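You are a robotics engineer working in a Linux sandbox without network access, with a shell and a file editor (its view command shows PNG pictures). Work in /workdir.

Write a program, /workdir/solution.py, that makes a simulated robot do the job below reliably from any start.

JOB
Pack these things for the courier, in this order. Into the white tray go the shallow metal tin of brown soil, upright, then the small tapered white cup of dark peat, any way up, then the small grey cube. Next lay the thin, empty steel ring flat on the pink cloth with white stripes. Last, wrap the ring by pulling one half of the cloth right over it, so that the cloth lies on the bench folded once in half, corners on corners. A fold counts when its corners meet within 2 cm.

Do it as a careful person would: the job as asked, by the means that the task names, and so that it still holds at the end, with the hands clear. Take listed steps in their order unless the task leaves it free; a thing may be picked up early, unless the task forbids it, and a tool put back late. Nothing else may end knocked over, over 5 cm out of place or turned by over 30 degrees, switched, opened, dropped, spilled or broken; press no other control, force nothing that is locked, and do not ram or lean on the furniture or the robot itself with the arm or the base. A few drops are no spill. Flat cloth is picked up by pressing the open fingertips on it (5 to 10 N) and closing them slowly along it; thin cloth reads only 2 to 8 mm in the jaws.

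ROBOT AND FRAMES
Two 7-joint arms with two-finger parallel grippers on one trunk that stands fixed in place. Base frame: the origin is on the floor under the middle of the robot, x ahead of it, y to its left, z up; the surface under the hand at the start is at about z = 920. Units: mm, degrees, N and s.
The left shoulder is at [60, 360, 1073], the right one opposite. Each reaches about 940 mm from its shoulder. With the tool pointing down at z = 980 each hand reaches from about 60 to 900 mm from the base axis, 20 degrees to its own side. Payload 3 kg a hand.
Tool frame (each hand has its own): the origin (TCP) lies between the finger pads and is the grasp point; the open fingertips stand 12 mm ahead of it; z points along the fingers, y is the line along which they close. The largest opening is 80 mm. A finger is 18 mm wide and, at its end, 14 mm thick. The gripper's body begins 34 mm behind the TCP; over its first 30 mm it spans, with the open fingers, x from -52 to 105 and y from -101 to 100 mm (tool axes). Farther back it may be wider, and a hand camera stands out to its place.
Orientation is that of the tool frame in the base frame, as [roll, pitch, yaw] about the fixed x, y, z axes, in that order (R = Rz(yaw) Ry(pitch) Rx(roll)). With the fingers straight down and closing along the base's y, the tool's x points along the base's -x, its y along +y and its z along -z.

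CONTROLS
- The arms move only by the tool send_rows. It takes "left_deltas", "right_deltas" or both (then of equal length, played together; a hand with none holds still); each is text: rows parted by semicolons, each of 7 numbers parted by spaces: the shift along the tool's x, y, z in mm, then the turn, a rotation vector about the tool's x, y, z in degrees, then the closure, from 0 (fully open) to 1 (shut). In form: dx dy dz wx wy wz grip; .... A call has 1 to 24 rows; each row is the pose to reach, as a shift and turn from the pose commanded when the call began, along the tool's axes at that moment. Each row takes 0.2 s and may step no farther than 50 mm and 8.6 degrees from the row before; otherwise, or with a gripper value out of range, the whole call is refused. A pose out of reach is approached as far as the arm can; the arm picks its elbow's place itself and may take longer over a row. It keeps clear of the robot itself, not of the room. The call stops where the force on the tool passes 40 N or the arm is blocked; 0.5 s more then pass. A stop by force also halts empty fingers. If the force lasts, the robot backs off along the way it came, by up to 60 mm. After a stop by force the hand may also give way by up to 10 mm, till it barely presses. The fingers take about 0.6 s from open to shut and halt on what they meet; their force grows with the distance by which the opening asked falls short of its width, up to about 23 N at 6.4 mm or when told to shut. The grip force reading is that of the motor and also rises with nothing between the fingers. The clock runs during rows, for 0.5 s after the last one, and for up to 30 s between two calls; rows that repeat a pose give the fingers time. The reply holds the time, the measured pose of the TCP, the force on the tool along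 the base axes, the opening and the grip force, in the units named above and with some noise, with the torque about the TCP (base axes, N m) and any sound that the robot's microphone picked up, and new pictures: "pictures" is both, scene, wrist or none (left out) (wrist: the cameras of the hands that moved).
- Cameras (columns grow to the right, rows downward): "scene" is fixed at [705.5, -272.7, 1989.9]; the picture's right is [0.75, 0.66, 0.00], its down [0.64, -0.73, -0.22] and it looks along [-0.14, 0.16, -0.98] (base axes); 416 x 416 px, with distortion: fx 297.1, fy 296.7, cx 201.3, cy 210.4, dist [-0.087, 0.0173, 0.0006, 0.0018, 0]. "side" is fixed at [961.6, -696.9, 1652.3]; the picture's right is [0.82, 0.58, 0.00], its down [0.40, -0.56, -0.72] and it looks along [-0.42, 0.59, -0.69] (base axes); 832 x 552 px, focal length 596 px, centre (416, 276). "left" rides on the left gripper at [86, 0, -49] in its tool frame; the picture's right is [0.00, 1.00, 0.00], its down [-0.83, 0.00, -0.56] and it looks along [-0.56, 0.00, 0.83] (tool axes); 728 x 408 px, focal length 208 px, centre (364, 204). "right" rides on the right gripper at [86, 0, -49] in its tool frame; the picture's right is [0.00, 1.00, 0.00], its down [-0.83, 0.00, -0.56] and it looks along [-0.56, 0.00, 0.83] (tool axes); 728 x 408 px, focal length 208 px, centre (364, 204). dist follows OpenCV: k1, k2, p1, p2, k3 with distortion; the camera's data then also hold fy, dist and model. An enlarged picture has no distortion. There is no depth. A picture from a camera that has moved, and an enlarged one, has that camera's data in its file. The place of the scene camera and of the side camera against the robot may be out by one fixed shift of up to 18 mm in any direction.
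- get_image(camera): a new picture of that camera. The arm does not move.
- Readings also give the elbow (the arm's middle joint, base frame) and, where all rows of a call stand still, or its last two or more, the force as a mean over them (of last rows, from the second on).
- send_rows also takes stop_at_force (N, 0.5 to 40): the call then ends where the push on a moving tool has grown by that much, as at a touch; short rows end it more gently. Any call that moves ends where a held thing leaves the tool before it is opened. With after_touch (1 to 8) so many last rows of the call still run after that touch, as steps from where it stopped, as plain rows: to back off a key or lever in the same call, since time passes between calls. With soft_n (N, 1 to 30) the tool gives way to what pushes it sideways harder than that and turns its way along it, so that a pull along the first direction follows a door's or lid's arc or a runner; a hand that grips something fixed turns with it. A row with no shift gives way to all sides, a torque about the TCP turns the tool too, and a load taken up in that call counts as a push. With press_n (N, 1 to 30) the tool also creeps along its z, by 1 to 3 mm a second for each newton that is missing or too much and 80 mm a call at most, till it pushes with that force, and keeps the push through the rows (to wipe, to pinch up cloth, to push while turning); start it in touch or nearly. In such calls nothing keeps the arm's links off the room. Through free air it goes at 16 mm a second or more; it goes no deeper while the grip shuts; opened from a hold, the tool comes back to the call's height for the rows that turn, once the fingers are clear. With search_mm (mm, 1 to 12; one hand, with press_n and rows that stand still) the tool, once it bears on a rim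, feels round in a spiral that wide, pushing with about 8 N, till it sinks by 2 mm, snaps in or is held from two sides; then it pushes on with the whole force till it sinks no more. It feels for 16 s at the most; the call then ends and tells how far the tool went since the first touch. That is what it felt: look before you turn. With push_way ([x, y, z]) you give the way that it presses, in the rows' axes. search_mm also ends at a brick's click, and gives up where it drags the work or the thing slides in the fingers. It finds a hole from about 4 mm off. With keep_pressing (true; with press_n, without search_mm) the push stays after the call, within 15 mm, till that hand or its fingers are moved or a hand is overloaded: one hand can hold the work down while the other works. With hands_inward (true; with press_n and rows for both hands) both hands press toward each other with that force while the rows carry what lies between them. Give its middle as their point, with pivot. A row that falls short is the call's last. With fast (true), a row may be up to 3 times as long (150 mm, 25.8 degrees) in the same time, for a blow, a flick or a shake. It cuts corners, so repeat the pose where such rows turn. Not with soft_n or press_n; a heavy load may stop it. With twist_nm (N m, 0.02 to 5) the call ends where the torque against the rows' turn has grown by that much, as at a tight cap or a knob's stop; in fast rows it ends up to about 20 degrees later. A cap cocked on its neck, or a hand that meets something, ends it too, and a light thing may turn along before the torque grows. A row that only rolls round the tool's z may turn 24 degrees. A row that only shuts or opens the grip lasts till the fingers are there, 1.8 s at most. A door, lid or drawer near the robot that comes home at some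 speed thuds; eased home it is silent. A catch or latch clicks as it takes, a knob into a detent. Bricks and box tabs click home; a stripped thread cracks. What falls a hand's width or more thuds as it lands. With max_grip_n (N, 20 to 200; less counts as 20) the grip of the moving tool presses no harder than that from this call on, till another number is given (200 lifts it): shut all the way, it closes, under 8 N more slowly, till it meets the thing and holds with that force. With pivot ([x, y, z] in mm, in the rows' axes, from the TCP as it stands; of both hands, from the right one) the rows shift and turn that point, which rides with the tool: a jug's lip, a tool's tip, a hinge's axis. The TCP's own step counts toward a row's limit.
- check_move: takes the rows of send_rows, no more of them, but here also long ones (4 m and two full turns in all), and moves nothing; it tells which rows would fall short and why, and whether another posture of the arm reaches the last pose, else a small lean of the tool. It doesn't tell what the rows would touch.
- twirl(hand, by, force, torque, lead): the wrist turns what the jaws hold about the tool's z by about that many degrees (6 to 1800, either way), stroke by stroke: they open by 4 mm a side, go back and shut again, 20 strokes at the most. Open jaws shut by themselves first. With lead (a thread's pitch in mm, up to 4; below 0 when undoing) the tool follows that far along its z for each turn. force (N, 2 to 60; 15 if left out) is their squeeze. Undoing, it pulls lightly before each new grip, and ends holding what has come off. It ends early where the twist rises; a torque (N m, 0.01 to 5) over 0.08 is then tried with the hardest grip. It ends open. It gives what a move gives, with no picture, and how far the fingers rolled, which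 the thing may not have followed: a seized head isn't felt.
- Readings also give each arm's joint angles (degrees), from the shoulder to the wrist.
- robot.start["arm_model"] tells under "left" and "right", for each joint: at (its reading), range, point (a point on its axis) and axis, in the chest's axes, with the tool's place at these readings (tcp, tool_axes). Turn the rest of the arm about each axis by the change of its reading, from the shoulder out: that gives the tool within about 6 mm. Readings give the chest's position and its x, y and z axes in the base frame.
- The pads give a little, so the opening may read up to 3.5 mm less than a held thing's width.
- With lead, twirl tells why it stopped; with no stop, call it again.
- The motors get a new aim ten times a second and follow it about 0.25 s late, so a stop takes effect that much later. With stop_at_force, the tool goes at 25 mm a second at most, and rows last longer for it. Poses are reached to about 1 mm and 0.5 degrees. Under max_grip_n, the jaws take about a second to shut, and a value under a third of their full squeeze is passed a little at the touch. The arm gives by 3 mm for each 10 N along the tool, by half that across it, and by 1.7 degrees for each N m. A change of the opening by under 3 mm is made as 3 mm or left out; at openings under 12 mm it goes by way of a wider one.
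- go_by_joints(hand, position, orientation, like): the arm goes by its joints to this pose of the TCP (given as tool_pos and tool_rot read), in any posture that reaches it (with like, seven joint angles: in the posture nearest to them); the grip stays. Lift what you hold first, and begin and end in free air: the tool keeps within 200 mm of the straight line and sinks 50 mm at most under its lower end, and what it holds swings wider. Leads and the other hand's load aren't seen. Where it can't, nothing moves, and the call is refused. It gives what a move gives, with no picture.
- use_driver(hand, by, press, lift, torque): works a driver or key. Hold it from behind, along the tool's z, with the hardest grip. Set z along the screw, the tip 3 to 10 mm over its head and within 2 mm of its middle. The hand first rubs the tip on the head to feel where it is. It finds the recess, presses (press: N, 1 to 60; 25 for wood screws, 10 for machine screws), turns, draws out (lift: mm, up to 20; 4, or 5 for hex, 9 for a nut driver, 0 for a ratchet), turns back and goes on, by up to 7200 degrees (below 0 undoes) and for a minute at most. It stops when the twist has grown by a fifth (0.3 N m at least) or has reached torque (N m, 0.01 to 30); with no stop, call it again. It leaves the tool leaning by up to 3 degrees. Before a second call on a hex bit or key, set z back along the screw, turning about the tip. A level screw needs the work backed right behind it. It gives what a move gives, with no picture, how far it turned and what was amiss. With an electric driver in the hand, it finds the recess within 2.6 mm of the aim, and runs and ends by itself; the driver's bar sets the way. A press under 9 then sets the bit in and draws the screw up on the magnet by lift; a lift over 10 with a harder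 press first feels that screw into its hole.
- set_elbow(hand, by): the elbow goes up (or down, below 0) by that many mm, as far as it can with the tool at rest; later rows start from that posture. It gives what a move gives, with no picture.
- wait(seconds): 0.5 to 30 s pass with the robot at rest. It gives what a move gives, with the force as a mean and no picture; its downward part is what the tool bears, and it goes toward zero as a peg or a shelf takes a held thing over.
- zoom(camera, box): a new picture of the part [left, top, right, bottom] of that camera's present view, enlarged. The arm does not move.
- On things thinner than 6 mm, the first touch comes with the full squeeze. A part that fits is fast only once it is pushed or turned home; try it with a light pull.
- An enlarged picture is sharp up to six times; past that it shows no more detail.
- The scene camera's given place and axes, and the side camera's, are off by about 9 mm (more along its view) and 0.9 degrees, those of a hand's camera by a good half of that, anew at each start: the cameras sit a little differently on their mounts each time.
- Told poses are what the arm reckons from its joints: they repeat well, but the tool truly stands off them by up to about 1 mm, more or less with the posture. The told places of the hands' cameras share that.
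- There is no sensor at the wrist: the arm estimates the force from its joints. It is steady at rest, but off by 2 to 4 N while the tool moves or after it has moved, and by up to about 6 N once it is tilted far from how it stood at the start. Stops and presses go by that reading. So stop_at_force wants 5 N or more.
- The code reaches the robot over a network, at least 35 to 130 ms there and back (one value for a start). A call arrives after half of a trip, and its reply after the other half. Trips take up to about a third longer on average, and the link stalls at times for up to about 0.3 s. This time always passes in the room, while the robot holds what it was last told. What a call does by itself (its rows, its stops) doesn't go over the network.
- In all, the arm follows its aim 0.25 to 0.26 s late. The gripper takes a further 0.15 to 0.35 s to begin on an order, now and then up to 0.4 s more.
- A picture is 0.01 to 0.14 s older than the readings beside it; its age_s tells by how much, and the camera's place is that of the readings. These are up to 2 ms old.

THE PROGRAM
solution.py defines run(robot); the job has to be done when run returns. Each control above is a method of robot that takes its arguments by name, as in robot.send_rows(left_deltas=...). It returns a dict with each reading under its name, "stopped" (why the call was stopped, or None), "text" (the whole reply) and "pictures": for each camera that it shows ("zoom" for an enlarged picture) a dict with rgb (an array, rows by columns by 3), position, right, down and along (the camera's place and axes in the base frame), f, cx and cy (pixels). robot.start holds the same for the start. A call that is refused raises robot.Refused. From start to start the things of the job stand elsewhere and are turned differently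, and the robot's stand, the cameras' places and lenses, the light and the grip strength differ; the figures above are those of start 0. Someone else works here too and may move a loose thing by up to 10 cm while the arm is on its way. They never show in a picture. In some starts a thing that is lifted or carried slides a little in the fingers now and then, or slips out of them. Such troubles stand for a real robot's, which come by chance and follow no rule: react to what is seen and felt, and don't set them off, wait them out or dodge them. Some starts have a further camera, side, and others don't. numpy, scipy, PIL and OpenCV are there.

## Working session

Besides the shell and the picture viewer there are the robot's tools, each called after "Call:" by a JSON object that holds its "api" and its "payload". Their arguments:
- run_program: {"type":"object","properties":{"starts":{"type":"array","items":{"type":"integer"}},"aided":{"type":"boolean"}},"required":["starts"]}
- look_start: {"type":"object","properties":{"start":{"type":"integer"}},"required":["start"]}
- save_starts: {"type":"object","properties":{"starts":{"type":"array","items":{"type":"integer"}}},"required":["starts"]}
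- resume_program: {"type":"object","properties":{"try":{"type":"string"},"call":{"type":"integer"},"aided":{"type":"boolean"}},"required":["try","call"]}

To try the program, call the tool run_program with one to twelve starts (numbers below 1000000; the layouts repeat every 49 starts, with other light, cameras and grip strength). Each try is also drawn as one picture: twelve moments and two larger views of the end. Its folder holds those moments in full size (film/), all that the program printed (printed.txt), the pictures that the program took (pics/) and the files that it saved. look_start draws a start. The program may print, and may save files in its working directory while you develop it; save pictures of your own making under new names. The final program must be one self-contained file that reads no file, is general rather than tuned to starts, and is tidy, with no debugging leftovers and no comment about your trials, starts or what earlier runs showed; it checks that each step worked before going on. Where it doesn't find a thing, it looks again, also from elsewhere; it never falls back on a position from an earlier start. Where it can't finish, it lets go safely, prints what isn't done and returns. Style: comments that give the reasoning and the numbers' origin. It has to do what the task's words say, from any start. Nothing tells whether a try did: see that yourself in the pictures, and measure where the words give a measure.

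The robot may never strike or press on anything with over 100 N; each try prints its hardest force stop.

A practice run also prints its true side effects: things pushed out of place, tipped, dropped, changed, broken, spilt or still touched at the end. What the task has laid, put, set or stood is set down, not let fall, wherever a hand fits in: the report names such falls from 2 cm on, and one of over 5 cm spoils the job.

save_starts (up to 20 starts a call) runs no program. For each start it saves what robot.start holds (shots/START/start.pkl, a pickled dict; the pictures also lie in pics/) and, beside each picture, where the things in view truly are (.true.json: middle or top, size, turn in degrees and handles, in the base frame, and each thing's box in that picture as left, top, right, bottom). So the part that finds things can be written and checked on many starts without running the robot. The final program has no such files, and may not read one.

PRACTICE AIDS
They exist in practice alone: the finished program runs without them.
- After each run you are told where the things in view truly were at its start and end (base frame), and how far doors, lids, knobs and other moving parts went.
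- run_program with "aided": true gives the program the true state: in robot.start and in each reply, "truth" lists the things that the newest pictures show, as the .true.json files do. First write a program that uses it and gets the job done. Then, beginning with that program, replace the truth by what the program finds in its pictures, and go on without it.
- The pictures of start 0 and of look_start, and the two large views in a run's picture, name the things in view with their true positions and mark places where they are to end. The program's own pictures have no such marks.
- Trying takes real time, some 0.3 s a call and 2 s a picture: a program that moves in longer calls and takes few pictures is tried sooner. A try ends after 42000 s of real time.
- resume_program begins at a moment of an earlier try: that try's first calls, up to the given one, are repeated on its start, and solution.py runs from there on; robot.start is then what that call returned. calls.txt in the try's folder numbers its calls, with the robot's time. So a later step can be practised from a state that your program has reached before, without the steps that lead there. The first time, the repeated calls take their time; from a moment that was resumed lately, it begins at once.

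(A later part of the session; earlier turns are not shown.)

```bash
cd /workdir/dev; cat c_arm.py d_plan.py
```

```text
# ---------------------------------------------------------------- the arms

def wrist(hand, poses):
    """Where the forearm ends. From the arm's model: 207 mm behind the TCP, 88 mm off its axis."""
    along = axes(poses)[..., 2]
    flange = poses[..., :3] - 207 * along
    back = SHOULDER[hand] - flange
    back -= (back * along).sum(-1, keepdims=True) * along
    return flange + 88 * back / norm(back)[..., None]


def forearm(hand, poses):
    """Points under the forearm, which is 110 mm thick and bows sideways. At worst it lies level."""
    joint = wrist(hand, poses)
    frame = spin(bearing(SHOULDER[hand] - joint))
    level = joint[:, None, :2] + grid(range(0, 161, 40), range(-80, 81, 40)) @ np.swapaxes(frame, -1, -2)
    return np.dstack([level, np.broadcast_to(joint[:, 2:] - 60, level.shape[:2])])


def twist(hand, poses):
    """About what the last joint reads; it runs from -209 to 119."""
    return SIDE[hand] * (poses[..., 3] - bearing(poses[..., :2] - SHOULDER[hand][:2]))


def unwound(hand, poses, near=-45):
    """The poses with their yaw counted so that the last joint reads as near as can be to this."""
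    poses = np.array(poses, float)
    poses[..., 3] -= SIDE[hand] * 360 * np.round((twist(hand, poses) - near) / 360)
    return poses


def strain(hand, poses):
    """A cost that is 0 for easy poses, about 10 at the arm's limits and steep beyond them."""
    span = norm(wrist(hand, poses) - SHOULDER[hand])  # 719 when stretched, 170 when folded up
    excess = np.stack([(span - 680) / 32, (260 - span) / 80, (abs(twist(hand, poses) + 45) - 125) / 27])
    return 10 * (np.maximum(excess, 0) ** 3).sum(0) + 100 * (excess > 1.1).any(0)


def drawn_in(hand, pose):
    """The pose, drawn toward the shoulder till the arm has 70 mm of reach to spare."""
    pose = unwound(hand, pose)
    while norm(wrist(hand, pose) - SHOULDER[hand]) > 650:
        pose[:2] -= 10 * unit(pose[:2] - SHOULDER[hand][:2])
    return pose


def steps(path, pace):
    """Poses along the path's straight legs, no farther apart than pace (mm, degrees, mm of opening)."""
    poses = []
    for a, b in zip(path, path[1:]):
        count = max(norm(b[:3] - a[:3]) / pace[0], norm(b[3:5] - a[3:5]) / pace[1], abs(b[5] - a[5]) / pace[2])
        if count > 0.05:
            poses.extend(np.linspace(a, b, int(np.ceil(count)) + 1)[1:])
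    return np.array(poses or path[-1:])


# Steps for a row of 0.2 s. The robot allows 50 mm and 8.6 degrees.
BRISK, STEADY, GENTLE = (45, 8, 80), (28, 6, 80), (10, 3, 80)


def paced(path, pace):
    """Poses along a path, one to a row. The arm lags by a row, so it rests a row at each bend."""
    return np.vstack([[*steps([a, b], pace), b] for a, b in zip(path, path[1:]) if abs(a - b).max() > 2] or path[-1:])


class Rig:
    """The robot, moved by poses in the base frame."""

    def __init__(self, robot):
        self.robot = robot
        self.pose = {hand: np.r_[np.zeros(5), 80.0] for hand in HANDS}
        self.frame = {}
        self.load = {hand: None for hand in HANDS}  # points of what a hand holds, in its frame
        self.note(robot.start)
        pictures = robot.start["pictures"]
        # The job sheet tells how far off the cameras' given places and axes may be.
        self.cameras = {hand: Camera(pictures[hand]["rgb"], 4, 0.5) for hand in HANDS}
        self.cameras["scene"] = Camera(pictures["scene"]["rgb"], 20, 1)
        self.scene = pictures["scene"]

    def note(self, reply):
        self.reading = reply
        for hand in HANDS:
            frame = Rotation.from_euler("xyz", reply[hand + "_tool_rot"], degrees=True).as_matrix()
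            yaw, tilt = bearing(frame[:2, 1]) - 90, bearing(np.array([-frame[2, 2], frame[2, 0]]))
            pose = np.r_[reply[hand + "_tool_pos"], yaw, tilt, self.pose[hand][5]]
            self.pose[hand] = unwound(hand, pose, reply[hand + "_joint angles"][6])
            self.frame[hand] = frame

    def width(self, hand):
        return self.reading[hand + "_grip_width"]

    def rows(self, hand, poses):
        """The poses as rows for the robot, which count from the tool as it stands."""
        frame = self.frame[hand]
        turns = Rotation.from_matrix(frame.T @ axes(poses)).as_rotvec(degrees=True)
        for before, turn in zip(turns, turns[1:]):
            if norm(turn - before) > 270:  # past half a turn, go on the same way round
                turn -= 360 * unit(turn)
        table = np.c_[(poses[:, :3] - self.pose[hand][:3]) @ frame, turns, 1 - poses[:, 5].clip(0, 80) / 80]
        return "; ".join(" ".join(f"{value:.3f}" for value in row) for row in table)

    def can_follow(self, *stages):
        """Ask the robot whether it can make these moves, each a path for one hand or both, in turn."""
        poses = {hand: [pose] for hand, pose in self.pose.items()}
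        for paths in stages:
            for hand, path in paths.items():
                poses[hand].extend(paced([poses[hand][-1], *path], BRISK))
            count = max(map(len, poses.values()))
            for rows in poses.values():
                rows.extend(rows[-1:] * (count - len(rows)))
        # The check takes 24 rows, of any length: the bends, and the rest spread evenly.
        moving = np.diff(list(poses.values()), axis=1).any(2)
        bends = 1 + np.flatnonzero((moving[:, :-1] & ~moving[:, 1:]).any(0))[:20]
        some = np.union1d(bends, np.linspace(count - 1, 1, 24 - len(bends)).round()).astype(int)
        reply = self.robot.check_move(**{hand + "_deltas": self.rows(hand, np.array(rows)[some])
                                         for hand, rows in poses.items()})
        return "fall short" not in reply["text"]

    def play(self, poses, **options):
        """Send each hand its poses, one to a row. Returns why they were cut short, or None."""
        count = max(map(len, poses.values()))
        calls = int(np.ceil(count / 24))
        for numbers in np.array_split(np.arange(count), calls):
            part = {hand: rows[np.minimum(numbers, len(rows) - 1)] for hand, rows in poses.items()}
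            reply = self.robot.send_rows(**{hand + "_deltas": self.rows(hand, rows) for hand, rows in part.items()},
                                         **options)
            for hand, rows in part.items():
                self.pose[hand][5] = rows[-1, 5]
            self.note(reply)
            if reply["stopped"] or "out of reach" in reply["text"]:
                return reply["stopped"] or "out of reach"
        return None

    def tried(self, paths, pace=BRISK):
        """Take each hand along its path. Returns whether they got there."""
        return not self.play({hand: paced([self.pose[hand], *path], pace) for hand, path in paths.items()})

    def move(self, paths, pace=BRISK):
        if not self.tried(paths, pace):
            raise Trouble(f"a move was cut short ({self.reading['stopped'] or 'out of reach'})")

    def lower(self, hand, pose):
        """Go over the pose and slowly down to it, or to a touch. Returns by how much it fell short."""
        start = self.pose[hand]
        # 7 N is just over what the force reading is off by while the arm moves.
        self.play({hand: steps([start, at_height(pose, start[2] - 5), pose], (5, 3, 80))}, stop_at_force=7)
        return self.pose[hand][2] - pose[2]

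    def jaws(self, hand, opening, **options):
        """Open or shut the jaws; such a row lasts till they are there. Returns their width."""
        self.play({hand: opened(self.pose[hand], opening)[None]}, **options)
        return self.width(hand)

    def parts(self):
        """The convex parts of both arms, for leaving them out of pictures."""
        parts = []
        ball = grid(*[(-55, 55)] * 3)  # the links are about 110 mm thick
        for hand, pose in self.pose.items():
            held = [] if self.load[hand] is None else [self.load[hand]]
            parts += [carried(part, pose) for part in fingers(self.width(hand)) + BODY + held]
            # The last joint tells which way the wrist lies. The forearm bows round it on the inner side.
            flange, last = pose[:3] - 207 * axes(pose)[:, 2], self.reading[hand + "_joint angles"][6]
            back, outward = heading(np.array([last, last + 90])) * (1, SIDE[hand]) @ axes(pose).T[:2]
            elbow, joint = np.array(self.reading[hand + "_elbow"]), flange + 88 * back
            bow = joint - 75 * outward
            for link in ([SHOULDER[hand], elbow], [elbow, joint, bow, (elbow + 2 * bow) / 3], [joint, flange]):
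                parts.append(np.vstack([point + ball for point in link]))
        return parts

    def view(self, hand, picture=None):
        picture = picture or self.robot.get_image(camera=hand)["pictures"][hand]
        return View(self.cameras[hand], picture, self.parts())

    def scene_view(self, middle, half):
        """The scene camera's view of a square of the bench; enlarged, it has no distortion."""
        scene = self.scene
        corners = np.c_[middle + grid((-half, half), (-half, half)), np.full(4, BENCH)] - scene["position"]
        q = corners @ np.array([scene["right"], scene["down"], scene["along"]]).T
        pixels = (scene["f"] * q[:, :2] / q[:, 2:] + [scene["cx"], scene["cy"]]).clip(0, scene["rgb"].shape[1::-1])
        box = [int(value) for value in (*pixels.min(0), *pixels.max(0))]
        return View(self.cameras["scene"], self.robot.zoom(camera="scene", box=box)["pictures"]["zoom"], self.parts())


# ---------------------------------------------------------------- planning

HOPELESS = 80  # a cost that means a collision of some millimetres, or a pose out of reach
HOVER = 45  # from this far over a thing the hand's camera sees all of its top
CARRY = 45  # a load's foot goes this far over the bench: 15 mm over the tray's rim
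TILTS = (0, 10, 20, 30, 40, -10, -15, -20, -30)  # leaning clears the rail and lengthens the reach


def crowding(points, obstacles, margin=5.0):
    """A cost for each set of points: 30 for a touch, and a third of that for each margin more."""
    return sum(30 * np.exp(-obstacle.gap(points).min(-1) / margin) for obstacle in obstacles)


def arm_crowding(hand, poses, obstacles, margin=5.0, load=None):
    """The crowding of the hand and the forearm at each pose, the bench's share included."""
    points = hand_points(poses[:, 5].max())
    body = carried(np.vstack(BODY), poses)
    bench = 30 * np.exp((BENCH - body[..., 2].min(-1)) / margin)
    points = carried(points if load is None else np.vstack([points, load]), poses)
    standing = [obstacle for obstacle in obstacles if not isinstance(obstacle, Column)]
    return bench + crowding(points, obstacles, margin) + crowding(forearm(hand, poses), standing, margin)


def cheapest(poses, costs, rest):
    """The best pose, with its cost. The dear rest of the cost is reckoned only where it can matter."""
    order, best = np.argsort(costs), (np.inf, None)
    for start in range(0, len(order), 100):
        batch = order[start:start + 100]
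        if costs[batch[0]] > min(best[0], HOPELESS):
            break
        totals = costs[batch] + rest(poses[batch])
        if totals.min() < min(best[0], HOPELESS):
            best = totals.min(), poses[batch[totals.argmin()]]
    return best


def best_grip(hand, thing, tilt, obstacles):
    """The best pose with this tilt for taking hold of a thing, with its cost."""
    kind = thing.kind
    # Beside the rail a thing may be taken off its middle, and one with sides also a little askew:
    # the jaws then turn it square.
    if kind.period:
        side, skew, offset = grid(range(0, 360, 90), range(-20, 21, 5), range(-20, 21, 5)).T
        yaw, slant = thing.yaw + side + skew, np.radians(abs(skew))
        width = 2 * (kind.half[0] / np.cos(slant) + (abs(offset) + 9) * np.tan(slant))
        costs = 0.25 * (abs(skew) + abs(offset)) + 5 * (abs(offset) > 15) + HOPELESS * (width > 70)
    else:
        yaw, offset = grid(range(0, 360, 10), (-6, 0, 6)).T
        width, costs = np.full(len(yaw), 2 * kind.half[0]), abs(offset)
    lean = np.radians(abs(tilt))
    height = max(kind.grip, 12 * np.cos(lean) + 9.5 * np.sin(lean) + 4)  # the tips stay 4 mm up
    poses = np.c_[thing.xy + offset[:, None] * heading(yaw), np.tile([thing.foot + height, 0, tilt], (len(yaw), 1)),
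                  np.minimum(width + 16, 80)]
    poses[:, 3] = yaw
    poses = unwound(hand, poses)
    # With the camera's side down, the camera sees the thing at a poor angle.
    costs = costs + strain(hand, poses) + max(0.06 * tilt, -0.2 * tilt) + 0.004 * abs(twist(hand, poses))

    def rest(batch):
        return arm_crowding(hand, batch, obstacles) + crowding(carried(np.vstack(BODY), batch), [thing], 2.5)

    return cheapest(poses, costs, rest)


def holding(thing, grip, pose):
    """The thing as it stands when the hand that took it at the grip is at this pose."""
    turn = pose[3] - grip[3]
    return replace(thing, xy=pose[:2] + spin(turn) @ (thing.xy - grip[:2]), yaw=thing.yaw + turn,
                   foot=thing.foot + pose[2] - grip[2])


def load_points(thing, grip):
    return (thing.points() - grip[:3]) @ axes(grip)


def best_set_down(hand, thing, grip, places, obstacles, reserved):
    """The best pose, with its cost, for setting a held thing down on one of the places.

    The tilt stays that of the grip, so the thing stays upright. The reserved things aren't
    there yet: the fingers may use their room, the thing may not.
    """
    number, turn = grid(range(len(places)), range(0, 360, 15)).T
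    offset = norm(thing.xy - grip[:2]) * heading(bearing(thing.xy - grip[:2]) + turn)
    poses = np.tile(opened(grip, 2 * thing.kind.half[0] + 10), (len(turn), 1))
    poses[:, :2] = places[number.astype(int), :2] - offset
    poses[:, 2] += places[0, 2] - thing.foot
    poses[:, 3] += turn
    poses = unwound(hand, poses)
    load = load_points(thing, grip)
    tips = np.vstack(fingers(poses[0, 5]))[::2]
    costs = (strain(hand, poses) + 0.006 * abs(poses[:, 3] - grip[3])
             + crowding(carried(load, poses), [*obstacles, *reserved], 4)
             + 0.5 * crowding(carried(tips, poses), obstacles, 4))
    return cheapest(poses, costs, lambda batch: arm_crowding(hand, batch, obstacles, 4))


def best_transfer(thing, places, obstacles, reserved, barred):
    """The hand, the grip and the pose for setting down that serve best together."""
    grips = [(*best_grip(hand, thing, tilt, obstacles), hand) for hand in HANDS for tilt in TILTS
             if (hand, tilt) not in barred]
    best = (np.inf, None)
    for cost, grip, hand in sorted(grips, key=lambda option: option[0]):
        cost += 0.02 * max(0, -SIDE[hand] * thing.xy[1])  # each hand rather keeps to its side
        if cost < best[0] - 1:
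            more, end = best_set_down(hand, thing, grip, places, obstacles, reserved)
            best = min(best, (cost + more, hand, grip, end), key=lambda option: option[0])
    if best[1] is None:
        raise Trouble(f"no hand has the room and the reach for the {thing.kind.name}")
    return best[1:]


def route(hand, start, goal, obstacles, least=0, load=None, ground=None):
    """A path from pose to pose, as low and short as leaves room: up, across by one bend, and down.

    It rises by least or more. A load rather stays over the ground, a hull known to be bench.
    """
    way = goal - start
    aside = heading(bearing(way) + 90)
    rises = [rise for rise in (0, 15, 35, 60, 100, 150) if rise >= least]
    options = []
    for rise, along, swerve, turn in grid(rises, (0.2, 0.5, 0.8), range(-150, 151, 50), (0, 0.5, 1)):
        z = min(start[2], goal[2]) + rise
        bend = np.r_[start[:2] + along * way[:2] + swerve * aside, max(z, start[2] + along * way[2]),
                     start[3:5] + turn * way[3:5], goal[5]]
        path = [at_height(start, max(start[2], z)), bend, at_height(goal, max(goal[2], z)), goal]
        legs = np.diff([start, *path], axis=0)
        cost = 0.15 * np.maximum(norm(legs[:, :3]) / STEADY[0], norm(legs[:, 3:5]) / STEADY[1]).sum() + 0.02 * rise
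        if load is not None:  # what slips falls far from a height, and farther past the bench's edge
            cost += 0.3 * rise + max(0, (ground.equations @ np.r_[bend[:2], 1]).max())
        options.append((cost, path))
    ends = np.array([start, goal])  # what is tight there can't be helped
    tight, strained = arm_crowding(hand, ends, obstacles, 7, load).max(), strain(hand, ends).max()
    best = (np.inf, None)
    for cost, path in sorted(options, key=lambda option: option[0]):
        if cost > best[0] - 1:
            break
        poses = steps(path[:3], (20, 12, 80))
        crowd = arm_crowding(hand, poses, obstacles, 7, load)
        cost += max(crowd.max() - tight, 0) + 0.1 * crowd.sum() + 3 * max(strain(hand, poses).max() - strained, 0)
        best = min(best, (cost, path), key=lambda option: option[0])
    return best[1]


def best_hook(ring, obstacles):
    """The hand and the two poses for hooking a fingertip into a far ring and drawing it nearer."""
    options = []
    for hand in HANDS:
        way = ring.xy - SHOULDER[hand][:2]
        # By the arm's model, a tilt of 50 gives the longest reach that keeps the hand off the bench:
        # 930 mm. The tips' lower edge, 15 mm under the TCP, then dips 8 mm in behind the near wall.
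        reach = min(norm(way) - 18, 928)
        poses = unwound(hand, [np.r_[SHOULDER[hand][:2] + (reach - drawn) * unit(way), BENCH + RING.height + 7,
                                     bearing(way) + 180, 50, 0] for drawn in (0, 30, 60)])
        # The forearm lies low then, and must not pass over the tray's load.
        cost = arm_crowding(hand, poses, obstacles).max() + 2 * (norm(way) - 18 - reach)
        options.append((cost, hand, poses[0], poses[-1]))
    cost, *best = min(options, key=lambda option: option[0])
    if cost > HOPELESS / 2:
        raise Trouble("the ring lies out of reach")
    return best


# Seats in the tray's frame. They leave each thing about 10 mm all round, and its fingers too.
SEATS = {TIN: (0, -36), CUP: (-45, 28), CUBE: (45, 28)}


def seats(tray, away, packed):
    """The things at their seats, mirrored to suit what is packed and keep the tall cube from a place."""
    def mirrored(signs):
        return {kind: Thing(kind, tray.xy + spin(tray.yaw) @ (seat * signs), tray.yaw, TRAY_FLOOR)
                for kind, seat in SEATS.items()}

    def cost(things):
        return 5 * sum(norm(things[thing.kind].xy - thing.xy) for thing in packed) - norm(things[CUBE].xy - away)

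    return min(map(mirrored, grid((-1, 1), (-1, 1))), key=cost)


def tray_places(tray, kind):
    """Places on the tray's floor where the thing fits."""
    room = np.subtract(TRAY.half, TRAY_WALL + kind.half[0] + 5)
    places = tray.xy + grid(*(np.linspace(-half, half, int(half / 4) + 1) for half in room)) @ spin(tray.yaw).T
    return np.c_[places, np.full(len(places), TRAY_FLOOR)]


class Fold:
    """One way of folding: for each hand, the corner that it takes and the one that this goes onto."""
    # The jaws close across the edge. The outer fingertip has to stand 0 to 7 mm on the cloth: with
    # less the cloth pleats, with more the tab that the pinch turns over won't open again.
    OPENING, EDGE_INSET = 28, 17
    SIDE_INSET = 30  # nearer to the side, the corner curls over
    # The fingertips, 12 mm below the TCP, pinch on the cloth, and let go high enough for the tab to
    # drop out. The cloth that hangs from them then lays the pinched spot 18 mm ahead of the TCP.
    PINCH_Z, RELEASE_Z, LEAD = CLOTH_TOP + 12, CLOTH_TOP + 25, 18
    # The jaws then open to 40 mm and go on by this much, so that the rear finger strokes the tab flat.
    STROKE, STROKE_OPENING = 47, 40
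    ARC = 105  # the free half is 135 mm long; a lower arc leaves it slack, so the other half lies still

    def __init__(self, source, target):
        self.source, self.target = dict(zip(HANDS, source)), dict(zip(HANDS, target))
        self.middle = np.mean([source, target], (0, 1))
        self.inset = dict.fromkeys(HANDS, self.EDGE_INSET)  # of the pinch, from the corner
        # Cloth is never quite square, and doesn't shear: a half can only be mirrored in a crease.
        # The corners miss least if that is halfway between square to the sides and along the edges.
        along = unit(np.sum(target - source, 0))
        edge = unit(source[0] + target[0] - source[1] - target[1])
        self.way = unit(2 * along - (along @ edge) * edge)
        self.left = unit(edge - (edge @ self.way) * self.way)

    def mirrored(self, place):
        return place - 2 * ((place - self.middle) @ self.way) * self.way

    def pose(self, hand, corner, along, z, tilt, opening):
        """A pose by a corner, with the jaws closing along the fold's way and the camera outward."""
        outward = SIDE[hand] * self.left
        xy = corner + along * self.way - self.SIDE_INSET * outward
        return unwound(hand, np.r_[xy, z, bearing(-outward), tilt, opening])

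    def ends(self, hand, obstacles):
        """The cost, and the poses of the pinch and the release at the tilts that suit them best."""
        def best(corner, along, z, dislike, stroke):
            poses, strokes = (
                np.array([self.pose(hand, corner, *place, tilt, opening) for tilt in range(-20, 21, 5)])
                for *place, opening in ((along, z, self.OPENING), (along + stroke, self.PINCH_Z, self.STROKE_OPENING)))
            costs = dislike * abs(poses[:, 4]) + np.max(
                [strain(hand, part) + arm_crowding(hand, part, obstacles) for part in (poses, strokes)], 0)
            return costs.min(), poses[costs.argmin()]

        source, inset = self.source[hand], self.inset[hand]
        cost, pinch = best(source, inset, self.PINCH_Z, 0.4, 0)
        more, release = best(self.mirrored(source), -inset - self.LEAD, self.RELEASE_Z, 0.2, self.STROKE)
        return cost + more, pinch, release

    def arc(self, pinch, release, first, last):
        """Poses along the arc from one angle to another, with the jaws shut."""
        angles = np.radians(np.linspace(first, last, int(abs(last - first) / 10) + 1))[:, None]
        poses = pinch + (release - pinch) * (1 - np.cos(angles)) / 2
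        poses[:, 2] += self.ARC * np.sin(angles[:, 0])
        poses[:, 5] = 0
        return poses

    def ring_place(self):
        """On the half that stays, with its side 10 mm from the crease.

        There the cloth rises for the bend anyway. Nearer to the edge, the ring pulls the corners in.
        """
        return self.middle + (RING.half[0] + 10) * self.way


def folds(corners):
    """The ways of folding for which the hands stand side by side, each on its own side."""
    for i in range(4):
        a, b, c, d = np.roll(corners, i, 0)
        source, target = np.array([[a, b], [d, c]] if a[1] > b[1] else [[b, a], [c, d]])
        if abs(bearing(source[0] - source[1]) - 90) < 60:
            yield Fold(source, target)
```

```bash
cd /workdir/dev; sed -n 1,270p e_job.py
```

```text
# ---------------------------------------------------------------- the job

FOUND = 0.47  # things in plain view score 0.5 to 0.85 where they are, and up to 0.4 elsewhere
GRIP_REACH = 905  # from the shoulder, at a tilt of 40
PARK = {hand: np.array([330, 480 * SIDE[hand], 1220, -45 * SIDE[hand], 10, 80.0]) for hand in HANDS}
# Two stands for the first look, counted from the cloth's middle. They turn the cameras every
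# way, which is what tells a mount's errors from the cloth's place.
STANDS = [{"left": (0, 180, 1260, -90, 25, 80), "right": (10, -300, 1260, 20, 15, 80)},
          {"left": (-120, 490, 1270, -10, 12, 80), "right": (0, -80, 1260, 90, 25, 80)}]


class Job:
    def __init__(self, robot):
        self.rig = Rig(robot)
        self.fixed = [Column(hand) for hand in HANDS]
        self.things = {}
        self.cloth = None
        self.ground = None  # the hull of what stands on the bench
        self.way = None  # the way in which the cloth's free half will go

    # ---- looking

    def obstacles(self, without=None):
        return self.fixed + [thing for kind, thing in self.things.items() if kind != without]

    def ways(self, goals):
        """The moves, one after another, that take the hands to these poses without their meeting."""
        rig = self.rig
        for least in (0, 150):
            paths = {hand: route(hand, rig.pose[hand], goal, self.obstacles(), least) for hand, goal in goals.items()}
            singly = [{hand: path} for hand, path in paths.items()]
            for stages in [[paths]] + [singly, singly[::-1]] * (len(paths) - 1):
                if rig.can_follow(*stages):
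                    return stages
        raise Trouble("the arms find no way there")

    def go(self, goals):
        """Take empty hands to their poses. A hand that is given none gets out of the way."""
        rig = self.rig
        goals = {hand: unwound(hand, goals.get(hand, PARK[hand])) for hand in sorted(HANDS, key=goals.__contains__)}
        for _ in range(3):
            left = {hand: goal for hand, goal in goals.items() if abs(goal - rig.pose[hand]).max() > 5}
            if not left or all(rig.tried(stage) for stage in self.ways(left)):
                return
        raise Trouble("the arms are held up on their way")

    def carry_route(self, hand, kind, load, start, end, before=()):
        """The lowest way that the arm can follow with a load, from one pose to just over another."""
        above = opened(at_height(end, end[2] + CARRY - (kind is not RING) * (TRAY_FLOOR - BENCH)), 0)
        for least in (0, 60, 100, 150):
            path = route(hand, start, above, self.obstacles(kind), least, load, self.ground)
            if self.rig.can_follow({hand: [*before, start, *path, end]}):
                return path
        raise Trouble(f"the arm finds no way for the {kind.name}")

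    def look(self, middle, *hands):
        return [self.rig.view(hand) for hand in hands] + [self.rig.scene_view(middle, 230)]

    def note(self, thing):
        """Keep a thing's place. What lies in the tray goes along with it."""
        tray = self.things.get(TRAY)
        inside = tray and {kind: other for kind, other in {**self.things, thing.kind: thing}.items()
                           if kind is not TRAY and tray.beside(other.xy) < 0}
        if inside and thing.kind is TRAY:
            turn = wrap(thing.yaw - tray.yaw, TRAY.period)
            for kind, other in inside.items():
                self.things[kind] = replace(other, xy=thing.xy + spin(turn) @ (other.xy - tray.xy), yaw=other.yaw + turn)
        self.things[thing.kind] = replace(thing, foot=TRAY_FLOOR if thing.kind in (inside or ()) else BENCH)

    def update(self, views, middle, held=None):
        """Note where the things near this place are now. Returns the kinds that were seen."""
        seen = []
        for kind in sorted(self.things, key=lambda kind: kind is not TRAY):
            old = self.things[kind]
            if kind != held and old.beside(middle) < 200:
                others = [thing for thing in self.things.values() if thing.kind != held]
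                new = spot(old.kind, views, old.xy, 125, others, old.foot)
                log("  update", kind.name, new.xy, new.yaw, new.score, new.xy - old.xy)
                if new.score > FOUND:
                    self.note(new)
                    seen.append(kind)
                # What is mostly hidden matches poorly, but still about the best where it was.
                elif spot(old.kind, views, old.xy, 4, [], old.foot).score > max(0.18, 0.85 * new.score):
                    log("    still there")
                    seen.append(kind)
        return seen

    def look_round(self):
        """Look at the cloth from all sides till the cameras agree on it. Returns the views and its middle."""
        rig = self.rig
        views = [rig.view(hand, rig.reading["pictures"][hand]) for hand in HANDS]
        views.append(rig.scene_view(AREA_MIDDLE, 450))
        for _ in range(3):
            for stand in STANDS:
                corners = pink_corners(views, AREA_MIDDLE, AREA_HALF, 3)
                middle = AREA_MIDDLE if corners is None else corners.mean(0)
                rig.tried({hand: [drawn_in(hand, np.r_[middle, 0, 0, 0, 0] + pose)] for hand, pose in stand.items()})
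                views += [rig.view(hand) for hand in HANDS] + [rig.scene_view(AREA_MIDDLE, 450)]
            if calibrate(views, middle):
                return views, middle
            views = views[-3:]  # the cloth may have been moved between two looks
        raise Trouble("the cameras do not agree on the cloth")

    def survey(self):
        """Calibrate the cameras, and find the cloth, the things and what is in the way."""
        rig = self.rig
        views, middle = self.look_round()
        self.cloth = Cloth(views, middle)
        log("corners", self.cloth.corners.ravel())
        rail = find_rail([view for view in views if view.camera is not rig.cameras["scene"]])
        log(rail)
        for kind in (TRAY, TIN, CUBE, RING, CUP):  # the cup, as the easiest to mistake, comes last
            thing = spot(kind, views, AREA_MIDDLE, AREA_HALF, self.things.values())
            log("  found", thing.kind.name, thing.xy, thing.yaw, thing.score)
            if thing.score > FOUND:
                self.things[kind] = thing
        known = [thing.beside for thing in self.things.values()] + ([rail.gap] if rail else [])
        known.append(lambda cells: norm(cells[..., :2] - middle) - 200)
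        self.fixed += ([rail] if rail else []) + find_clutter(views, known)
        standing = [*self.things.values(), *([rail] if rail else [])]
        self.ground = ConvexHull([*self.cloth.corners, *(thing.xy for thing in standing)])

    def search(self, kind):
        """Look for a thing from higher up: round its last place, then all over the bench."""
        places = [self.things[kind].xy] if kind in self.things else []
        views = []
        for number, place in enumerate([*places, *places, *grid((450, 750), (300, 0, -300))]):
            hand = HANDS[int(place[1] < 0)]
            # Each new look is from another side. With a tilt of 25 the camera looks nearly
            # straight down, from 60 mm beside the TCP.
            way = place - SHOULDER[hand][:2]
            stand = SHOULDER[hand][:2] + way * np.clip(norm(way), 330, 600) / norm(way)
            with suppress(Trouble):
                self.go({hand: np.r_[stand, 1150, bearing(way) - SIDE[hand] * 45 * (number % 3), 25, 80]})
            views += self.look(place, hand)
            self.update(views[-2:], place, kind)
            # A cup that falls may topple. One view alone can mistake a glare for a lying cup.
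            for shape in ((CUP, LYING_CUP) if number else (CUP,)) if kind == CUP else (kind,):
                thing = spot(shape, views, place, 190, self.things.values())
                log("  search", kind.name, thing.xy, thing.score)
                if thing.score > FOUND:
                    return self.note(thing)
        if kind == CUP and places and TRAY in self.things and self.things[TRAY].beside(places[0]) < CUP.half[0]:
            # It was last over the tray and is nowhere else. Lying there, white on white, it matches half as well.
            thing = spot(LYING_CUP, views[:4], self.things[TRAY].xy, 55, self.things.values(), TRAY_FLOOR)
            log("  in tray", thing.xy, thing.score)
            if thing.score > FOUND / 2:
                return self.note(thing)
        raise Trouble(f"the {kind.name} is not to be seen")

    def in_place(self, kind):
        thing = self.things[kind]
        if kind is RING:
            fold = self.fold()
            along, across = (thing.xy - fold.ring_place()) @ spin(bearing(fold.way))
            return -7 < along < 12 and abs(across) < 25  # off the crease, but not much farther than planned
        return self.things[TRAY].beside(thing.points()).max() < 0

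    # ---- moving things

    def places(self, kind):
        """Where the thing may be set down, and the seats that it has to leave free."""
        if kind is RING:
            return np.r_[self.fold().ring_place(), BENCH + 1][None], []
        tray = self.things[TRAY]
        packed = [self.things[other] for other in list(SEATS)[:list(SEATS).index(kind)]]
        later = list(SEATS)[len(packed) + 1:]
        chosen = seats(tray, self.cloth.middle, packed)
        return tray_places(tray, kind), [chosen[other] for other in later]

    def draw_ring_nearer(self):
        rig, ring = self.rig, self.things[RING]
        hand, hook, drawn = best_hook(ring, self.obstacles(RING))
        self.go({hand: at_height(hook, hook[2] + 30)})
        rig.lower(hand, hook)
        rig.play({hand: steps([rig.pose[hand], at_height(drawn, rig.pose[hand][2])], GENTLE)}, stop_at_force=10)
        self.rise(hand, RING)
        if RING not in self.update(self.look(ring.xy, hand), ring.xy):
            self.search(RING)

    def approach(self, kind, failed):
        """Bring a hand over the thing and see that it is still there. Returns the hand and its grip.

        Grips that the arm can't make are added to the failed ones.
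        """
        for _ in range(10):
            planned = self.things[kind]
            if kind is RING and min(norm(planned.xy - SHOULDER[hand][:2]) for hand in HANDS) > GRIP_REACH:
                self.draw_ring_nearer()
                continue
            places, reserved = self.places(kind)
            barred = [(hand, grip[4]) for hand, grip in failed if planned.beside(grip) < 0]
            hand, grip, end = best_transfer(planned, places, self.obstacles(kind), reserved, barred)
            log("approach", kind.name, hand, grip, end)
            try:
                self.go({hand: at_height(grip, planned.foot + kind.height + HOVER)})
                self.carry_route(hand, kind, load_points(planned, grip), at_height(grip, grip[2] + CARRY), end, [grip])
            except Trouble:
                failed.append((hand, grip))
                continue
            if kind not in self.update(self.look(planned.xy, hand), planned.xy):
                self.search(kind)
                continue
            thing = self.things[kind]
            shift = np.r_[thing.xy - planned.xy, 0, wrap(thing.yaw - planned.yaw, kind.period or 360), 0, 0]
            if abs(shift).max() < 8:
                return hand, grip + shift
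        raise Trouble(f"could not get over the {kind.name}")

    def take(self, hand, kind, grip):
        rig = self.rig
        if rig.lower(hand, grip) > 3:
            raise Trouble(f"the hand met something on its way down to the {kind.name}")
        width = rig.jaws(hand, 0, max_grip_n=20 if kind is RING else 200)  # the thin ring gives
        log("width", width)
        # The pads give by up to 3.5 mm, and the cup is gripped a little under its rim.
        if not -8 < width - 2 * kind.half[0] < 4:
            raise Trouble(f"the jaws read {width:.0f} mm, which is not the {kind.name}")
        rig.load[hand] = load_points(self.things[kind], grip)
        self.carry(hand, kind, [opened(at_height(grip, grip[2] + CARRY), 0)], GENTLE)

    def carry(self, hand, kind, path, pace):
        self.rig.move({hand: path}, pace)
        if self.rig.width(hand) < kind.half[0]:
            raise Trouble(f"the {kind.name} slipped out of the fingers")

    def carry_to(self, hand, kind, pose):
        rig = self.rig
        self.carry(hand, kind, self.carry_route(hand, kind, rig.load[hand], rig.pose[hand], pose), STEADY)

    def put(self, hand, kind, grip):
        """Carry the thing to its place, see that the place is still there, and set it down."""
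        rig, thing = self.rig, self.things[kind]
        stepped_back, felt = False, []
        for _ in range(6):
            places, reserved = self.places(kind)
            pose = best_set_down(hand, thing, grip, places, self.obstacles(kind), reserved + felt)[1]
            if pose is None:
                raise Trouble(f"there is no room to set the {kind.name} down")
            log("put", pose)
            self.carry_to(hand, kind, pose)
            views = self.look(pose[:2], hand)
            seen = self.update(views, pose[:2], kind)
            if kind is RING and not self.cloth_in_place(views):
                self.find_cloth(views)
            elif kind is not RING and TRAY not in seen and not stepped_back:
                self.carry_to(hand, kind, grip)  # the arm hides the tray: step back for a clear view
                stepped_back = TRAY in self.update(self.look(pose[:2], hand), pose[:2], kind)
                continue
            if norm(self.places(kind)[0].mean(0) - places.mean(0)) > 5:
                stepped_back = False
                continue
            above = rig.pose[hand].copy()
            short = rig.lower(hand, opened(at_height(pose, pose[2] - 1), 0))
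            log("short", short)
            if rig.width(hand) < kind.half[0]:
                raise Trouble(f"the {kind.name} slipped out of the fingers")
            if short < 18:  # it may have slid down in the fingers; the tray's rim is 26 mm high
                self.note(holding(thing, grip, pose))
                return self.release(hand, kind, pose[5])
            felt.append(replace(holding(thing, grip, pose), kind=PEG))  # something unseen lies there
            self.carry(hand, kind, [above], GENTLE)
        raise Trouble(f"the place for the {kind.name} is not clear")

    def release(self, hand, kind, opening):
        rig = self.rig
        rig.jaws(hand, opening, max_grip_n=200)
        rig.load[hand] = None
        self.rise(hand, kind)
```

```bash
cd /workdir/dev; sed -n 270,510p e_job.py; cat wrap.py build.py rep.py x_fault.py faults.json
```

```text
    def rise(self, hand, kind):
        pose = self.rig.pose[hand]
        self.rig.move({hand: [at_height(pose, max(pose[2], BENCH + kind.height + HOVER + 10))]}, (15, 3, 80))

    def recover(self, hand, kind, grip):
        """After a trouble: set down what the hand still holds where it came from, and draw back."""
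        rig = self.rig
        if rig.load[hand] is not None and rig.width(hand) > kind.half[0]:
            with suppress(Trouble):
                self.carry(hand, kind, [at_height(rig.pose[hand], max(grip[2] + CARRY, rig.pose[hand][2]))], GENTLE)
                self.carry_to(hand, kind, grip)
                rig.lower(hand, opened(grip, 0))
            if rig.width(hand) > kind.half[0] and rig.pose[hand][2] > grip[2] + 18:
                raise Trouble(f"the {kind.name} can't be set back")
        if rig.load[hand] is not None:
            self.note(replace(self.things[kind], xy=rig.pose[hand][:2].copy()))
        if rig.width(hand) < kind.half[0]:  # empty jaws open only once they are clear of the thing
            self.rise(hand, kind)
        self.release(hand, kind, grip[5])

    def bring(self, kind):
        """One step of the packing: do it, look at the result, and do it again if need be."""
        for needed in (TRAY, kind):
            if needed not in self.things:
                self.search(needed)
        failed = []
        for _ in range(8):
            if self.in_place(kind):
                return
            hand, grip = self.approach(kind, failed)
            if self.in_place(kind):  # so the look from near by says
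                return
            kind = self.things[kind].kind  # as it stands or lies now
            try:
                self.take(hand, kind, grip)
                self.put(hand, kind, grip)
            except Trouble as trouble:
                print(f"Trying again: {trouble}.")
                if self.rig.load[hand] is None or self.rig.width(hand) > kind.half[0]:  # it did not just slip
                    failed.append((hand, grip))
                self.recover(hand, kind, grip)
                self.search(kind)
                continue
            place = self.things[kind].xy
            seen = self.update(self.look(place, hand), place)
            if kind not in seen:
                self.search(kind)
            elif kind is not RING and TRAY not in seen:
                self.search(TRAY)
        if not self.in_place(kind):
            raise Trouble(f"the {kind.name} would not stay where it was put")

    def pack(self, kind):
        """Put a thing into the tray. Before and after, see to any that should be there and isn't."""
        for due in 2 * list(SEATS)[:list(SEATS).index(kind) + 1]:
            self.bring(due)

    def lay_ring(self):
        self.choose_fold()
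        self.bring(RING)

    # ---- the cloth

    def cloth_in_place(self, views):
        shift = self.cloth.shift(views, self.cloth.middle, 190)
        return shift is not None and norm(shift) < 6

    def find_cloth(self, views=()):
        """Measure the cloth anew, from both sides with the hands that are free."""
        free = [hand for hand in HANDS if self.rig.load[hand] is None]
        middle = self.cloth.middle
        for hand in free:
            x, _, *rest = STANDS[hand == "right"][hand]
            pose = np.r_[middle + (x, SIDE[hand] * (170 if len(free) == 2 else 300)), rest]
            self.rig.tried({hand: route(hand, self.rig.pose[hand], drawn_in(hand, pose), self.obstacles())})
        self.cloth = Cloth([*views, *self.look(middle, *free)], middle)
        log("cloth found", self.cloth.corners.ravel())

    def choose_fold(self):
        """Choose the easiest fold that the two arms can make without meeting."""
        options = []
        for fold in folds(self.cloth.corners):
            ends = {hand: fold.ends(hand, self.obstacles(RING)) for hand in HANDS}
            # Of two that are alike, rather the one toward the robot.
            options.append((sum(end[0] for end in ends.values()) + 0.1 * fold.way[0], fold, ends))
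        options.sort(key=lambda option: option[0])
        for cost, fold, ends in options + options[:1]:
            self.way = fold.way
            log("fold option", cost, fold.way)
            if self.rig.can_follow({hand: [at_height(PARK[hand], 1250)] for hand in HANDS},
                                   {hand: [at_height(ends[hand][1], BENCH + 90)] for hand in HANDS},
                                   {hand: fold.arc(*ends[hand][1:], 0, 180)[::6] for hand in HANDS}):
                return

    def fold(self):
        return max(folds(self.cloth.corners), key=lambda fold: fold.way @ self.way)

    def over_corners(self):
        """Bring both hands over their corners and measure these from near by. Returns the fold."""
        for _ in range(3):
            fold = self.fold()
            self.go({hand: at_height(fold.ends(hand, self.obstacles(RING))[1], BENCH + 90) for hand in HANDS})
            views = self.look(fold.middle, *HANDS)
            self.update(views, fold.middle)
            if not self.cloth_in_place(views):
                self.find_cloth()
            elif not self.in_place(RING):
                self.bring(RING)
            else:
                for hand in HANDS:
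                    edge = fold.pose(hand, fold.source[hand], 0, 0, 0, 0)[:2]
                    fold.inset[hand] -= self.cloth.bulge(views, edge, -fold.way)
                log("insets", fold.inset)
                return fold
        raise Trouble("the cloth and the ring do not lie still")

    def press(self, openings, force):
        """Press the fingertips of both hands on the cloth, for one row at each of these openings."""
        self.rig.play({hand: np.array([opened(self.rig.pose[hand], opening) for opening in openings])
                       for hand in HANDS}, press_n=force)

    def holds_cloth(self):
        log("widths", [self.rig.width(hand) for hand in HANDS])
        return all(self.rig.width(hand) > 0.9 for hand in HANDS)  # it reads 2 mm or more; empty jaws 0.3

    def swing(self, fold, ends, first, last):
        self.rig.play({hand: steps([self.rig.pose[hand], *fold.arc(*ends[hand], first, last)], STEADY)
                       for hand in HANDS})

    def smooth(self, fold):
        """Let go, stroke the tabs open with the rear fingers, and press their bends flat."""
        rig, wide = self.rig, fold.STROKE_OPENING
        start = {hand: rig.pose[hand].copy() for hand in HANDS}

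        def move(pace, *points):
            rig.move({hand: [np.r_[pose[:2] + along * (fold.way + VARIANT * 0.15 * SIDE[hand] * fold.left), fold.PINCH_Z + up, pose[3:5], wide]
                             for along, up in points] for hand, pose in start.items()}, pace)

        # The rear fingertip goes from 20 mm behind the TCP onto the bend, 6 mm over the lower layer.
        move((10, 3, 12), (0, fold.RELEASE_Z - fold.PINCH_Z))
        move((14, 3, 30), (0, 6), (fold.STROKE, 6))
        self.press([wide] * 4, 7)
        move((20, 3, 30), (fold.STROKE, 66))

    def pull_over(self):
        """One try at the fold. Returns it with its corners as last seen, or None if a grip failed."""
        rig, fold = self.rig, self.over_corners()
        ends = {hand: fold.ends(hand, self.obstacles(RING))[1:] for hand in HANDS}
        log("fold", ends)
        rig.move({hand: [at_height(ends[hand][0], fold.PINCH_Z + 4)] for hand in HANDS}, STEADY)
        self.press([fold.OPENING] * 5, 7)
        self.press([*np.linspace(fold.OPENING, 0, 9)[1:], 0], 7)
        if self.holds_cloth():
            self.swing(fold, ends, 20, 90)
        if self.holds_cloth():
            # The pinch has dragged the cloth, by some 12 mm.
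            views = self.look(fold.middle, *HANDS)
            for hand in HANDS:
                shift = self.cloth.shift(views, fold.target[hand])
                shift = -12 * fold.way if shift is None else shift
                ends[hand][1][:2] += shift
                fold.target[hand] = fold.target[hand] + shift
            self.swing(fold, ends, 100, 180)
        if self.holds_cloth():
            self.smooth(fold)
            return fold
        # Lay the cloth open again with whichever hand still has it.
        pinch, release = ends["left"]
        gone = np.clip((rig.pose["left"] - pinch)[:2] @ fold.way / norm((release - pinch)[:2]), 0, 1)
        if gone > 0.02:
            self.swing(fold, ends, np.degrees(np.arccos(1 - 2 * gone)), 20)
            rig.move({hand: [opened(at_height(ends[hand][0], fold.RELEASE_Z), 0)] for hand in HANDS}, STEADY)
        rig.move({hand: [opened(rig.pose[hand], 30), opened(at_height(rig.pose[hand], BENCH + 80), 30)]
                  for hand in HANDS}, (20, 3, 12))
        return None

    def check_fold(self, fold):
        """Measure by how much the corners on each side miss each other, and see that the ring is hidden."""
        # The hands go back along their arc, which is known to be clear, to halfway down the sides.
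        rig = self.rig
        rig.tried({hand: [fold.pose(hand, fold.target[hand], -70, BENCH + 160, *rig.pose[hand][4:])] for hand in HANDS})
        views = self.look(fold.middle + 75 * fold.way, *HANDS)
        for hand in HANDS:
            outward, target = SIDE[hand] * fold.left, fold.target[hand]
            corner = cloth_corner(views, target, outward + fold.way)
            beyond = pink_reach(views, target - 150 * fold.way - 35 * outward, -fold.way, 40)
            if corner is None or beyond is None:
                raise Trouble(f"the fold is not to be seen on the {hand}")
            # A top corner that falls short hides in the outline, but the crease gives it away: of
            # the side's length, what isn't in the lower layer or the bend (4 mm) is in the upper.
            over = self.cloth.side - 4 - 2 * (150 + beyond)
            log("  over", over, "outline", corner - target)
            miss = max(norm(corner - target), abs(over))
            if miss > 20:
                raise Trouble(f"the cloth's corners on the {hand} miss each other by {miss:.0f} mm")
        if spot(RING, views, self.things[RING].xy, 125, []).score > FOUND:
            raise Trouble("the ring is not covered")

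    def wrap_ring(self):
        for _ in range(4):
            if fold := self.pull_over():
                return self.check_fold(fold)
            print("Trying again: a hand lost the cloth.")
            self.find_cloth()
        raise Trouble("the fingers would not hold the cloth")

    def let_go(self):
        """Set down whatever is still held, open the jaws and raise the hands."""
        rig = self.rig
        for hand in HANDS:
            if rig.pose[hand][5] == 0:
                short = rig.lower(hand, at_height(rig.pose[hand], BENCH + 18))
                if short > 3 and not rig.reading["stopped"]:
                    print(f"The {hand} hand can't set down what it holds, and keeps hold of it.")
                    continue
                rig.jaws(hand, min(rig.width(hand) + 20, 80))
            if rig.pose[hand][2] < BENCH + 150:
                rig.play({hand: steps([rig.pose[hand], at_height(rig.pose[hand], BENCH + 170)], STEADY)})


def run(robot):
    job = Job(robot)
    todo = [("finding the things", job.survey),
            ("the tin into the tray", lambda: job.pack(TIN)),
            ("the cup into the tray", lambda: job.pack(CUP)),
            ("the cube into the tray", lambda: job.pack(CUBE)),
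            ("the ring onto the cloth", job.lay_ring),
            ("the fold over the ring", job.wrap_ring)]
    try:
        while todo:
            todo[0][1]()
            print(f"Done: {todo.pop(0)[0]}.")
    except (Trouble, robot.Refused) as trouble:
        print(f"Not done: {'; '.join(name for name, _ in todo)}. Reason: {trouble}.")
    job.let_go()
"""Dev wrapper: runs the concatenated parts, logs to log.txt and records the replies."""
import contextlib, pickle, time, traceback, numpy as np, gzip
def source():
    return ''.join(open('/workdir/dev/'+f).read() for f in('a_base.py','b_see.py','c_arm.py','d_plan.py','e_job.py'))
def fmt(x):
    if isinstance(x,(float,np.floating)): return '%.2f'%x
    return str(x)
def log(*a): print(*map(fmt,a),flush=True)
class Rec:
    def __init__(s,robot,replay=None):
        s.old=pickle.load(open(replay[0],'rb'))[:replay[1]+1] if replay else []
        s.robot=robot; s.start=s.old[0][2] if replay else robot.start; s.Refused=robot.Refused; s.calls=[('start',{},dict(s.start))]; s.truth={}; s.t(s.start)
    def t(s,r):
        for t in r.get('truth',[]):
            if 'centre' not in t: continue
            o=s.truth.get(t['name']); c=np.array(t.get('own_corners',t['centre'])).ravel()
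            if o is None or abs(o-c).max()>2.5:
                if o is not None or t['name'] in('wet soil tin','peat crucible','test mortar cube','specimen ring','sample tray','dish cloth'):
                    log('      TRUTH',t['name'],c,*(['yaw %s tilt %s'%(t.get('yaw'),t.get('tilt'))] if 'yaw' in t else []))
                s.truth[t['name']]=c
    def __getattr__(s,name):
        def call(**k):
            if len(s.calls)<len(s.old):
                assert s.old[len(s.calls)][0]==name,(len(s.calls),name,s.old[len(s.calls)][0]); r=s.old[len(s.calls)][2]
            else:
                if len(s.calls)==len(s.old): log('=== LIVE')
                r=getattr(s.robot,name)(**k)
            s.calls.append((name,k,dict(r))); n=len(s.calls)-1
            if name=='send_rows':
                extra=[l for l in r['text'].split('\n') if not l.startswith(('left_','right_','chest','clock')) and 'allow a turn' not in l]
                H=[h for h in('left','right') if h+'_deltas' in k]
                log('    #%d t%.1f'%(n,r['clock']),'rows',k[H[0]+'_deltas'].count(';')+1,*['%s %s F%s w%.1f g%.0f'%(h[0],np.array(r[h+'_tool_pos']),np.array(r[h+'_force']).round(0),r[h+'_grip_width'],r[h+'_grasp_force']) for h in H],(r['stopped'] or '')[:70],*[e for e in extra if e!=r['stopped']])
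            elif name=='check_move': log('    #%d check'%n,r['text'])
            s.t(r)
            return r
        return call
def go(robot,entry='run',replay=None):
    np.set_printoptions(precision=1,suppress=True,linewidth=220)
    with open('log.txt','w') as f, contextlib.redirect_stdout(f):
        src=open('/workdir/dev/frozen.txt').read(); G={'log':log,'__name__':'__main__','VARIANT':int(__import__('os').getcwd().split('start')[-1].split('/')[0])%2 if 'start' in __import__('os').getcwd() else 0}; log('VARIANT',G['VARIANT']); exec(compile(src,'sol','exec'),G); open('sol.txt','w').write(src)
        rec=Rec(robot,replay); t=time.time(); end='ok'
        try: (G[entry] if isinstance(entry,str) else lambda r:entry(r,G))(rec)
        except Exception as e: traceback.print_exc(file=f); end=repr(e)
        log('wall',time.time()-t,'cpu',time.process_time())
        pickle.dump(rec.calls,open('calls.pkl','wb'))
    print(end,*[l for l in open('log.txt') if l.startswith(('Trying','Not done','Done'))])
if __name__=='__main__': compile(source(),'x','exec'); open('/workdir/dev/frozen.txt','w').write(source()); print('frozen')
"""Concatenate the parts, drop the dev log lines, write /workdir/dev/final.py (copy it to solution.py by hand)."""
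import re, ast, wrap
src=wrap.source(); lines=src.split('\n'); drop=set()
class V(ast.NodeVisitor):
    def generic_visit(s,n):
        for f in('body','orelse'):
            b=getattr(n,f,None)
            if isinstance(b,list):
                logs=[x for x in b if isinstance(x,ast.Expr) and isinstance(x.value,ast.Call) and getattr(x.value.func,'id','')=='log']
                for x in logs: drop.update(range(x.lineno-1,x.end_lineno))
                if logs and len(logs)==len(b): drop.update(range(n.lineno-1,n.end_lineno))
        super().generic_visit(n)
V().visit(ast.parse(src))
out='\n'.join(l for i,l in enumerate(lines) if i not in drop)
out=re.sub(r'\n{4,}','\n\n\n',out); out=re.sub(r'(?<=[^\n])\n\n(?=(class|def) )','\n\n\n',out)
compile(out,'x','exec'); open('final.py','w').write(out); print(len(out.split('\n')),'lines, longest',max(map(len,out.split('\n'))))
"""Short report on a batch: python rep.py 018"""
import sys,glob,pickle,shutil,numpy as np,os
np.set_printoptions(precision=0,suppress=True,linewidth=200)
for d in sorted(glob.glob('/workdir/runs/%s_*'%sys.argv[1])):
    s=int(d.split('start')[1]); L=open(d+'/log.txt').read().split('\n')
    print('==',s,'(layout %d)'%(s%49),'done',sum(l.startswith('Done') for l in L),'calls',max([0]+[int(l.split()[0][1:]) for l in L if l.startswith('    #')]),[l for l in L if l.startswith('wall')])
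    for l in L:
        if l.startswith(('Trying','Not done','Traceback','insets','  over','widths','short','cloth found')) or 'Error' in l or ('stopped' in l and 'force on the tool changed' not in l and 'left the tool' not in l) or 'out of reach' in l:
            if l.startswith('short') and float(l.split()[1])<3: continue
            if l.startswith('widths') and min(eval(l[7:]))>1.4: continue
            print('   ',l.replace('np.float64','')[:170])
    print('    checks failed',sum('check' in l and 'fall short' in l for l in L))
    if os.path.exists(d+'/calls.pkl'):
        shutil.copy(d+'/calls.pkl','/workdir/data/runs/%s_%d.pkl'%(sys.argv[1],s))
        C=pickle.load(open(d+'/calls.pkl','rb')); K=[t['own_corners'] for c in C for t in c[2].get('truth',[]) if 'own_corners' in t]
        if K:
            K=np.array(K[-1]); P=min([[(0,1),(2,3)],[(0,2),(1,3)],[(0,3),(1,2)]],key=lambda p:sum(np.linalg.norm(K[a]-K[b]) for a,b in p))
            print('    TRUE MISS',[(K[a]-K[b],round(np.linalg.norm(K[a]-K[b]),1)) for a,b in P].__repr__().replace('array','').replace('np.float64',''))
"""Whole job with one injected fault (faults.json: start -> fault), to try the recovery paths."""
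import os, json, numpy as np
def entry(robot,G):
    globals().update({k:v for k,v in G.items() if not k.startswith('__')})
    s=os.getcwd().split('start')[-1]; fault=json.load(open('/workdir/dev/faults.json')).get(s,['none']); log('FAULT',fault); state={'on':True}
    put,swing,press=Job.put,Job.swing,Job.press
    def bad_put(job,hand,kind,grip):
        rig=job.rig
        if state['on'] and kind.name==fault[1]:
            state['on']=False
            tray=job.things[TRAY]; P,N=tray.outline(); P=P+tray.xy; q=abs((P-tray.xy)@spin(tray.yaw))
            ok=np.all([t.beside(P)>60 for k,t in job.things.items() if k not in(TRAY,kind)],0)&(job.fixed[2].gap(np.c_[P,np.full(len(P),925)])>70)&(q.min(1)<45)
            i=np.where(ok,norm(P-grip[:2]),1e9).argmin()
            pose=opened(np.r_[P[i]+fault[2]*heading(N[i])+grip[:2]-job.things[kind].xy,grip[2]+CARRY,grip[3:]],0)
            rig.move({hand:route(hand,rig.pose[hand],pose,job.obstacles(kind),0,rig.load[hand],job.ground)},STEADY)
            rig.jaws(hand,80); robot.wait(seconds=0.5); job.rise(hand,kind); rig.jaws(hand,0)
            raise Trouble('injected drop')
        put(job,hand,kind,grip)
    def bad_swing(job,fold,ends,first,last):
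        if state['on'] and first<=fault[2]<=last:
            state['on']=False
            if fault[2]>first: swing(job,fold,ends,first,fault[2])
            job.rig.play({h:opened(job.rig.pose[h],20)[None] for h in fault[1]}); job.rig.play({h:opened(job.rig.pose[h],0)[None] for h in fault[1]})
            first=fault[2]
        swing(job,fold,ends,first,last)
    if fault[0]=='drop': Job.put=bad_put
    if fault[0]=='cloth':
        Job.swing=bad_swing; Job.pack=lambda *a:None
    run(robot)
{"2":["drop","cup",12],"52":["drop","cup",-9],"5":["drop","cup",8],"13":["cloth",["left"],20],"19":["cloth",["right"],90],"6":["cloth",["left"],150]}
```

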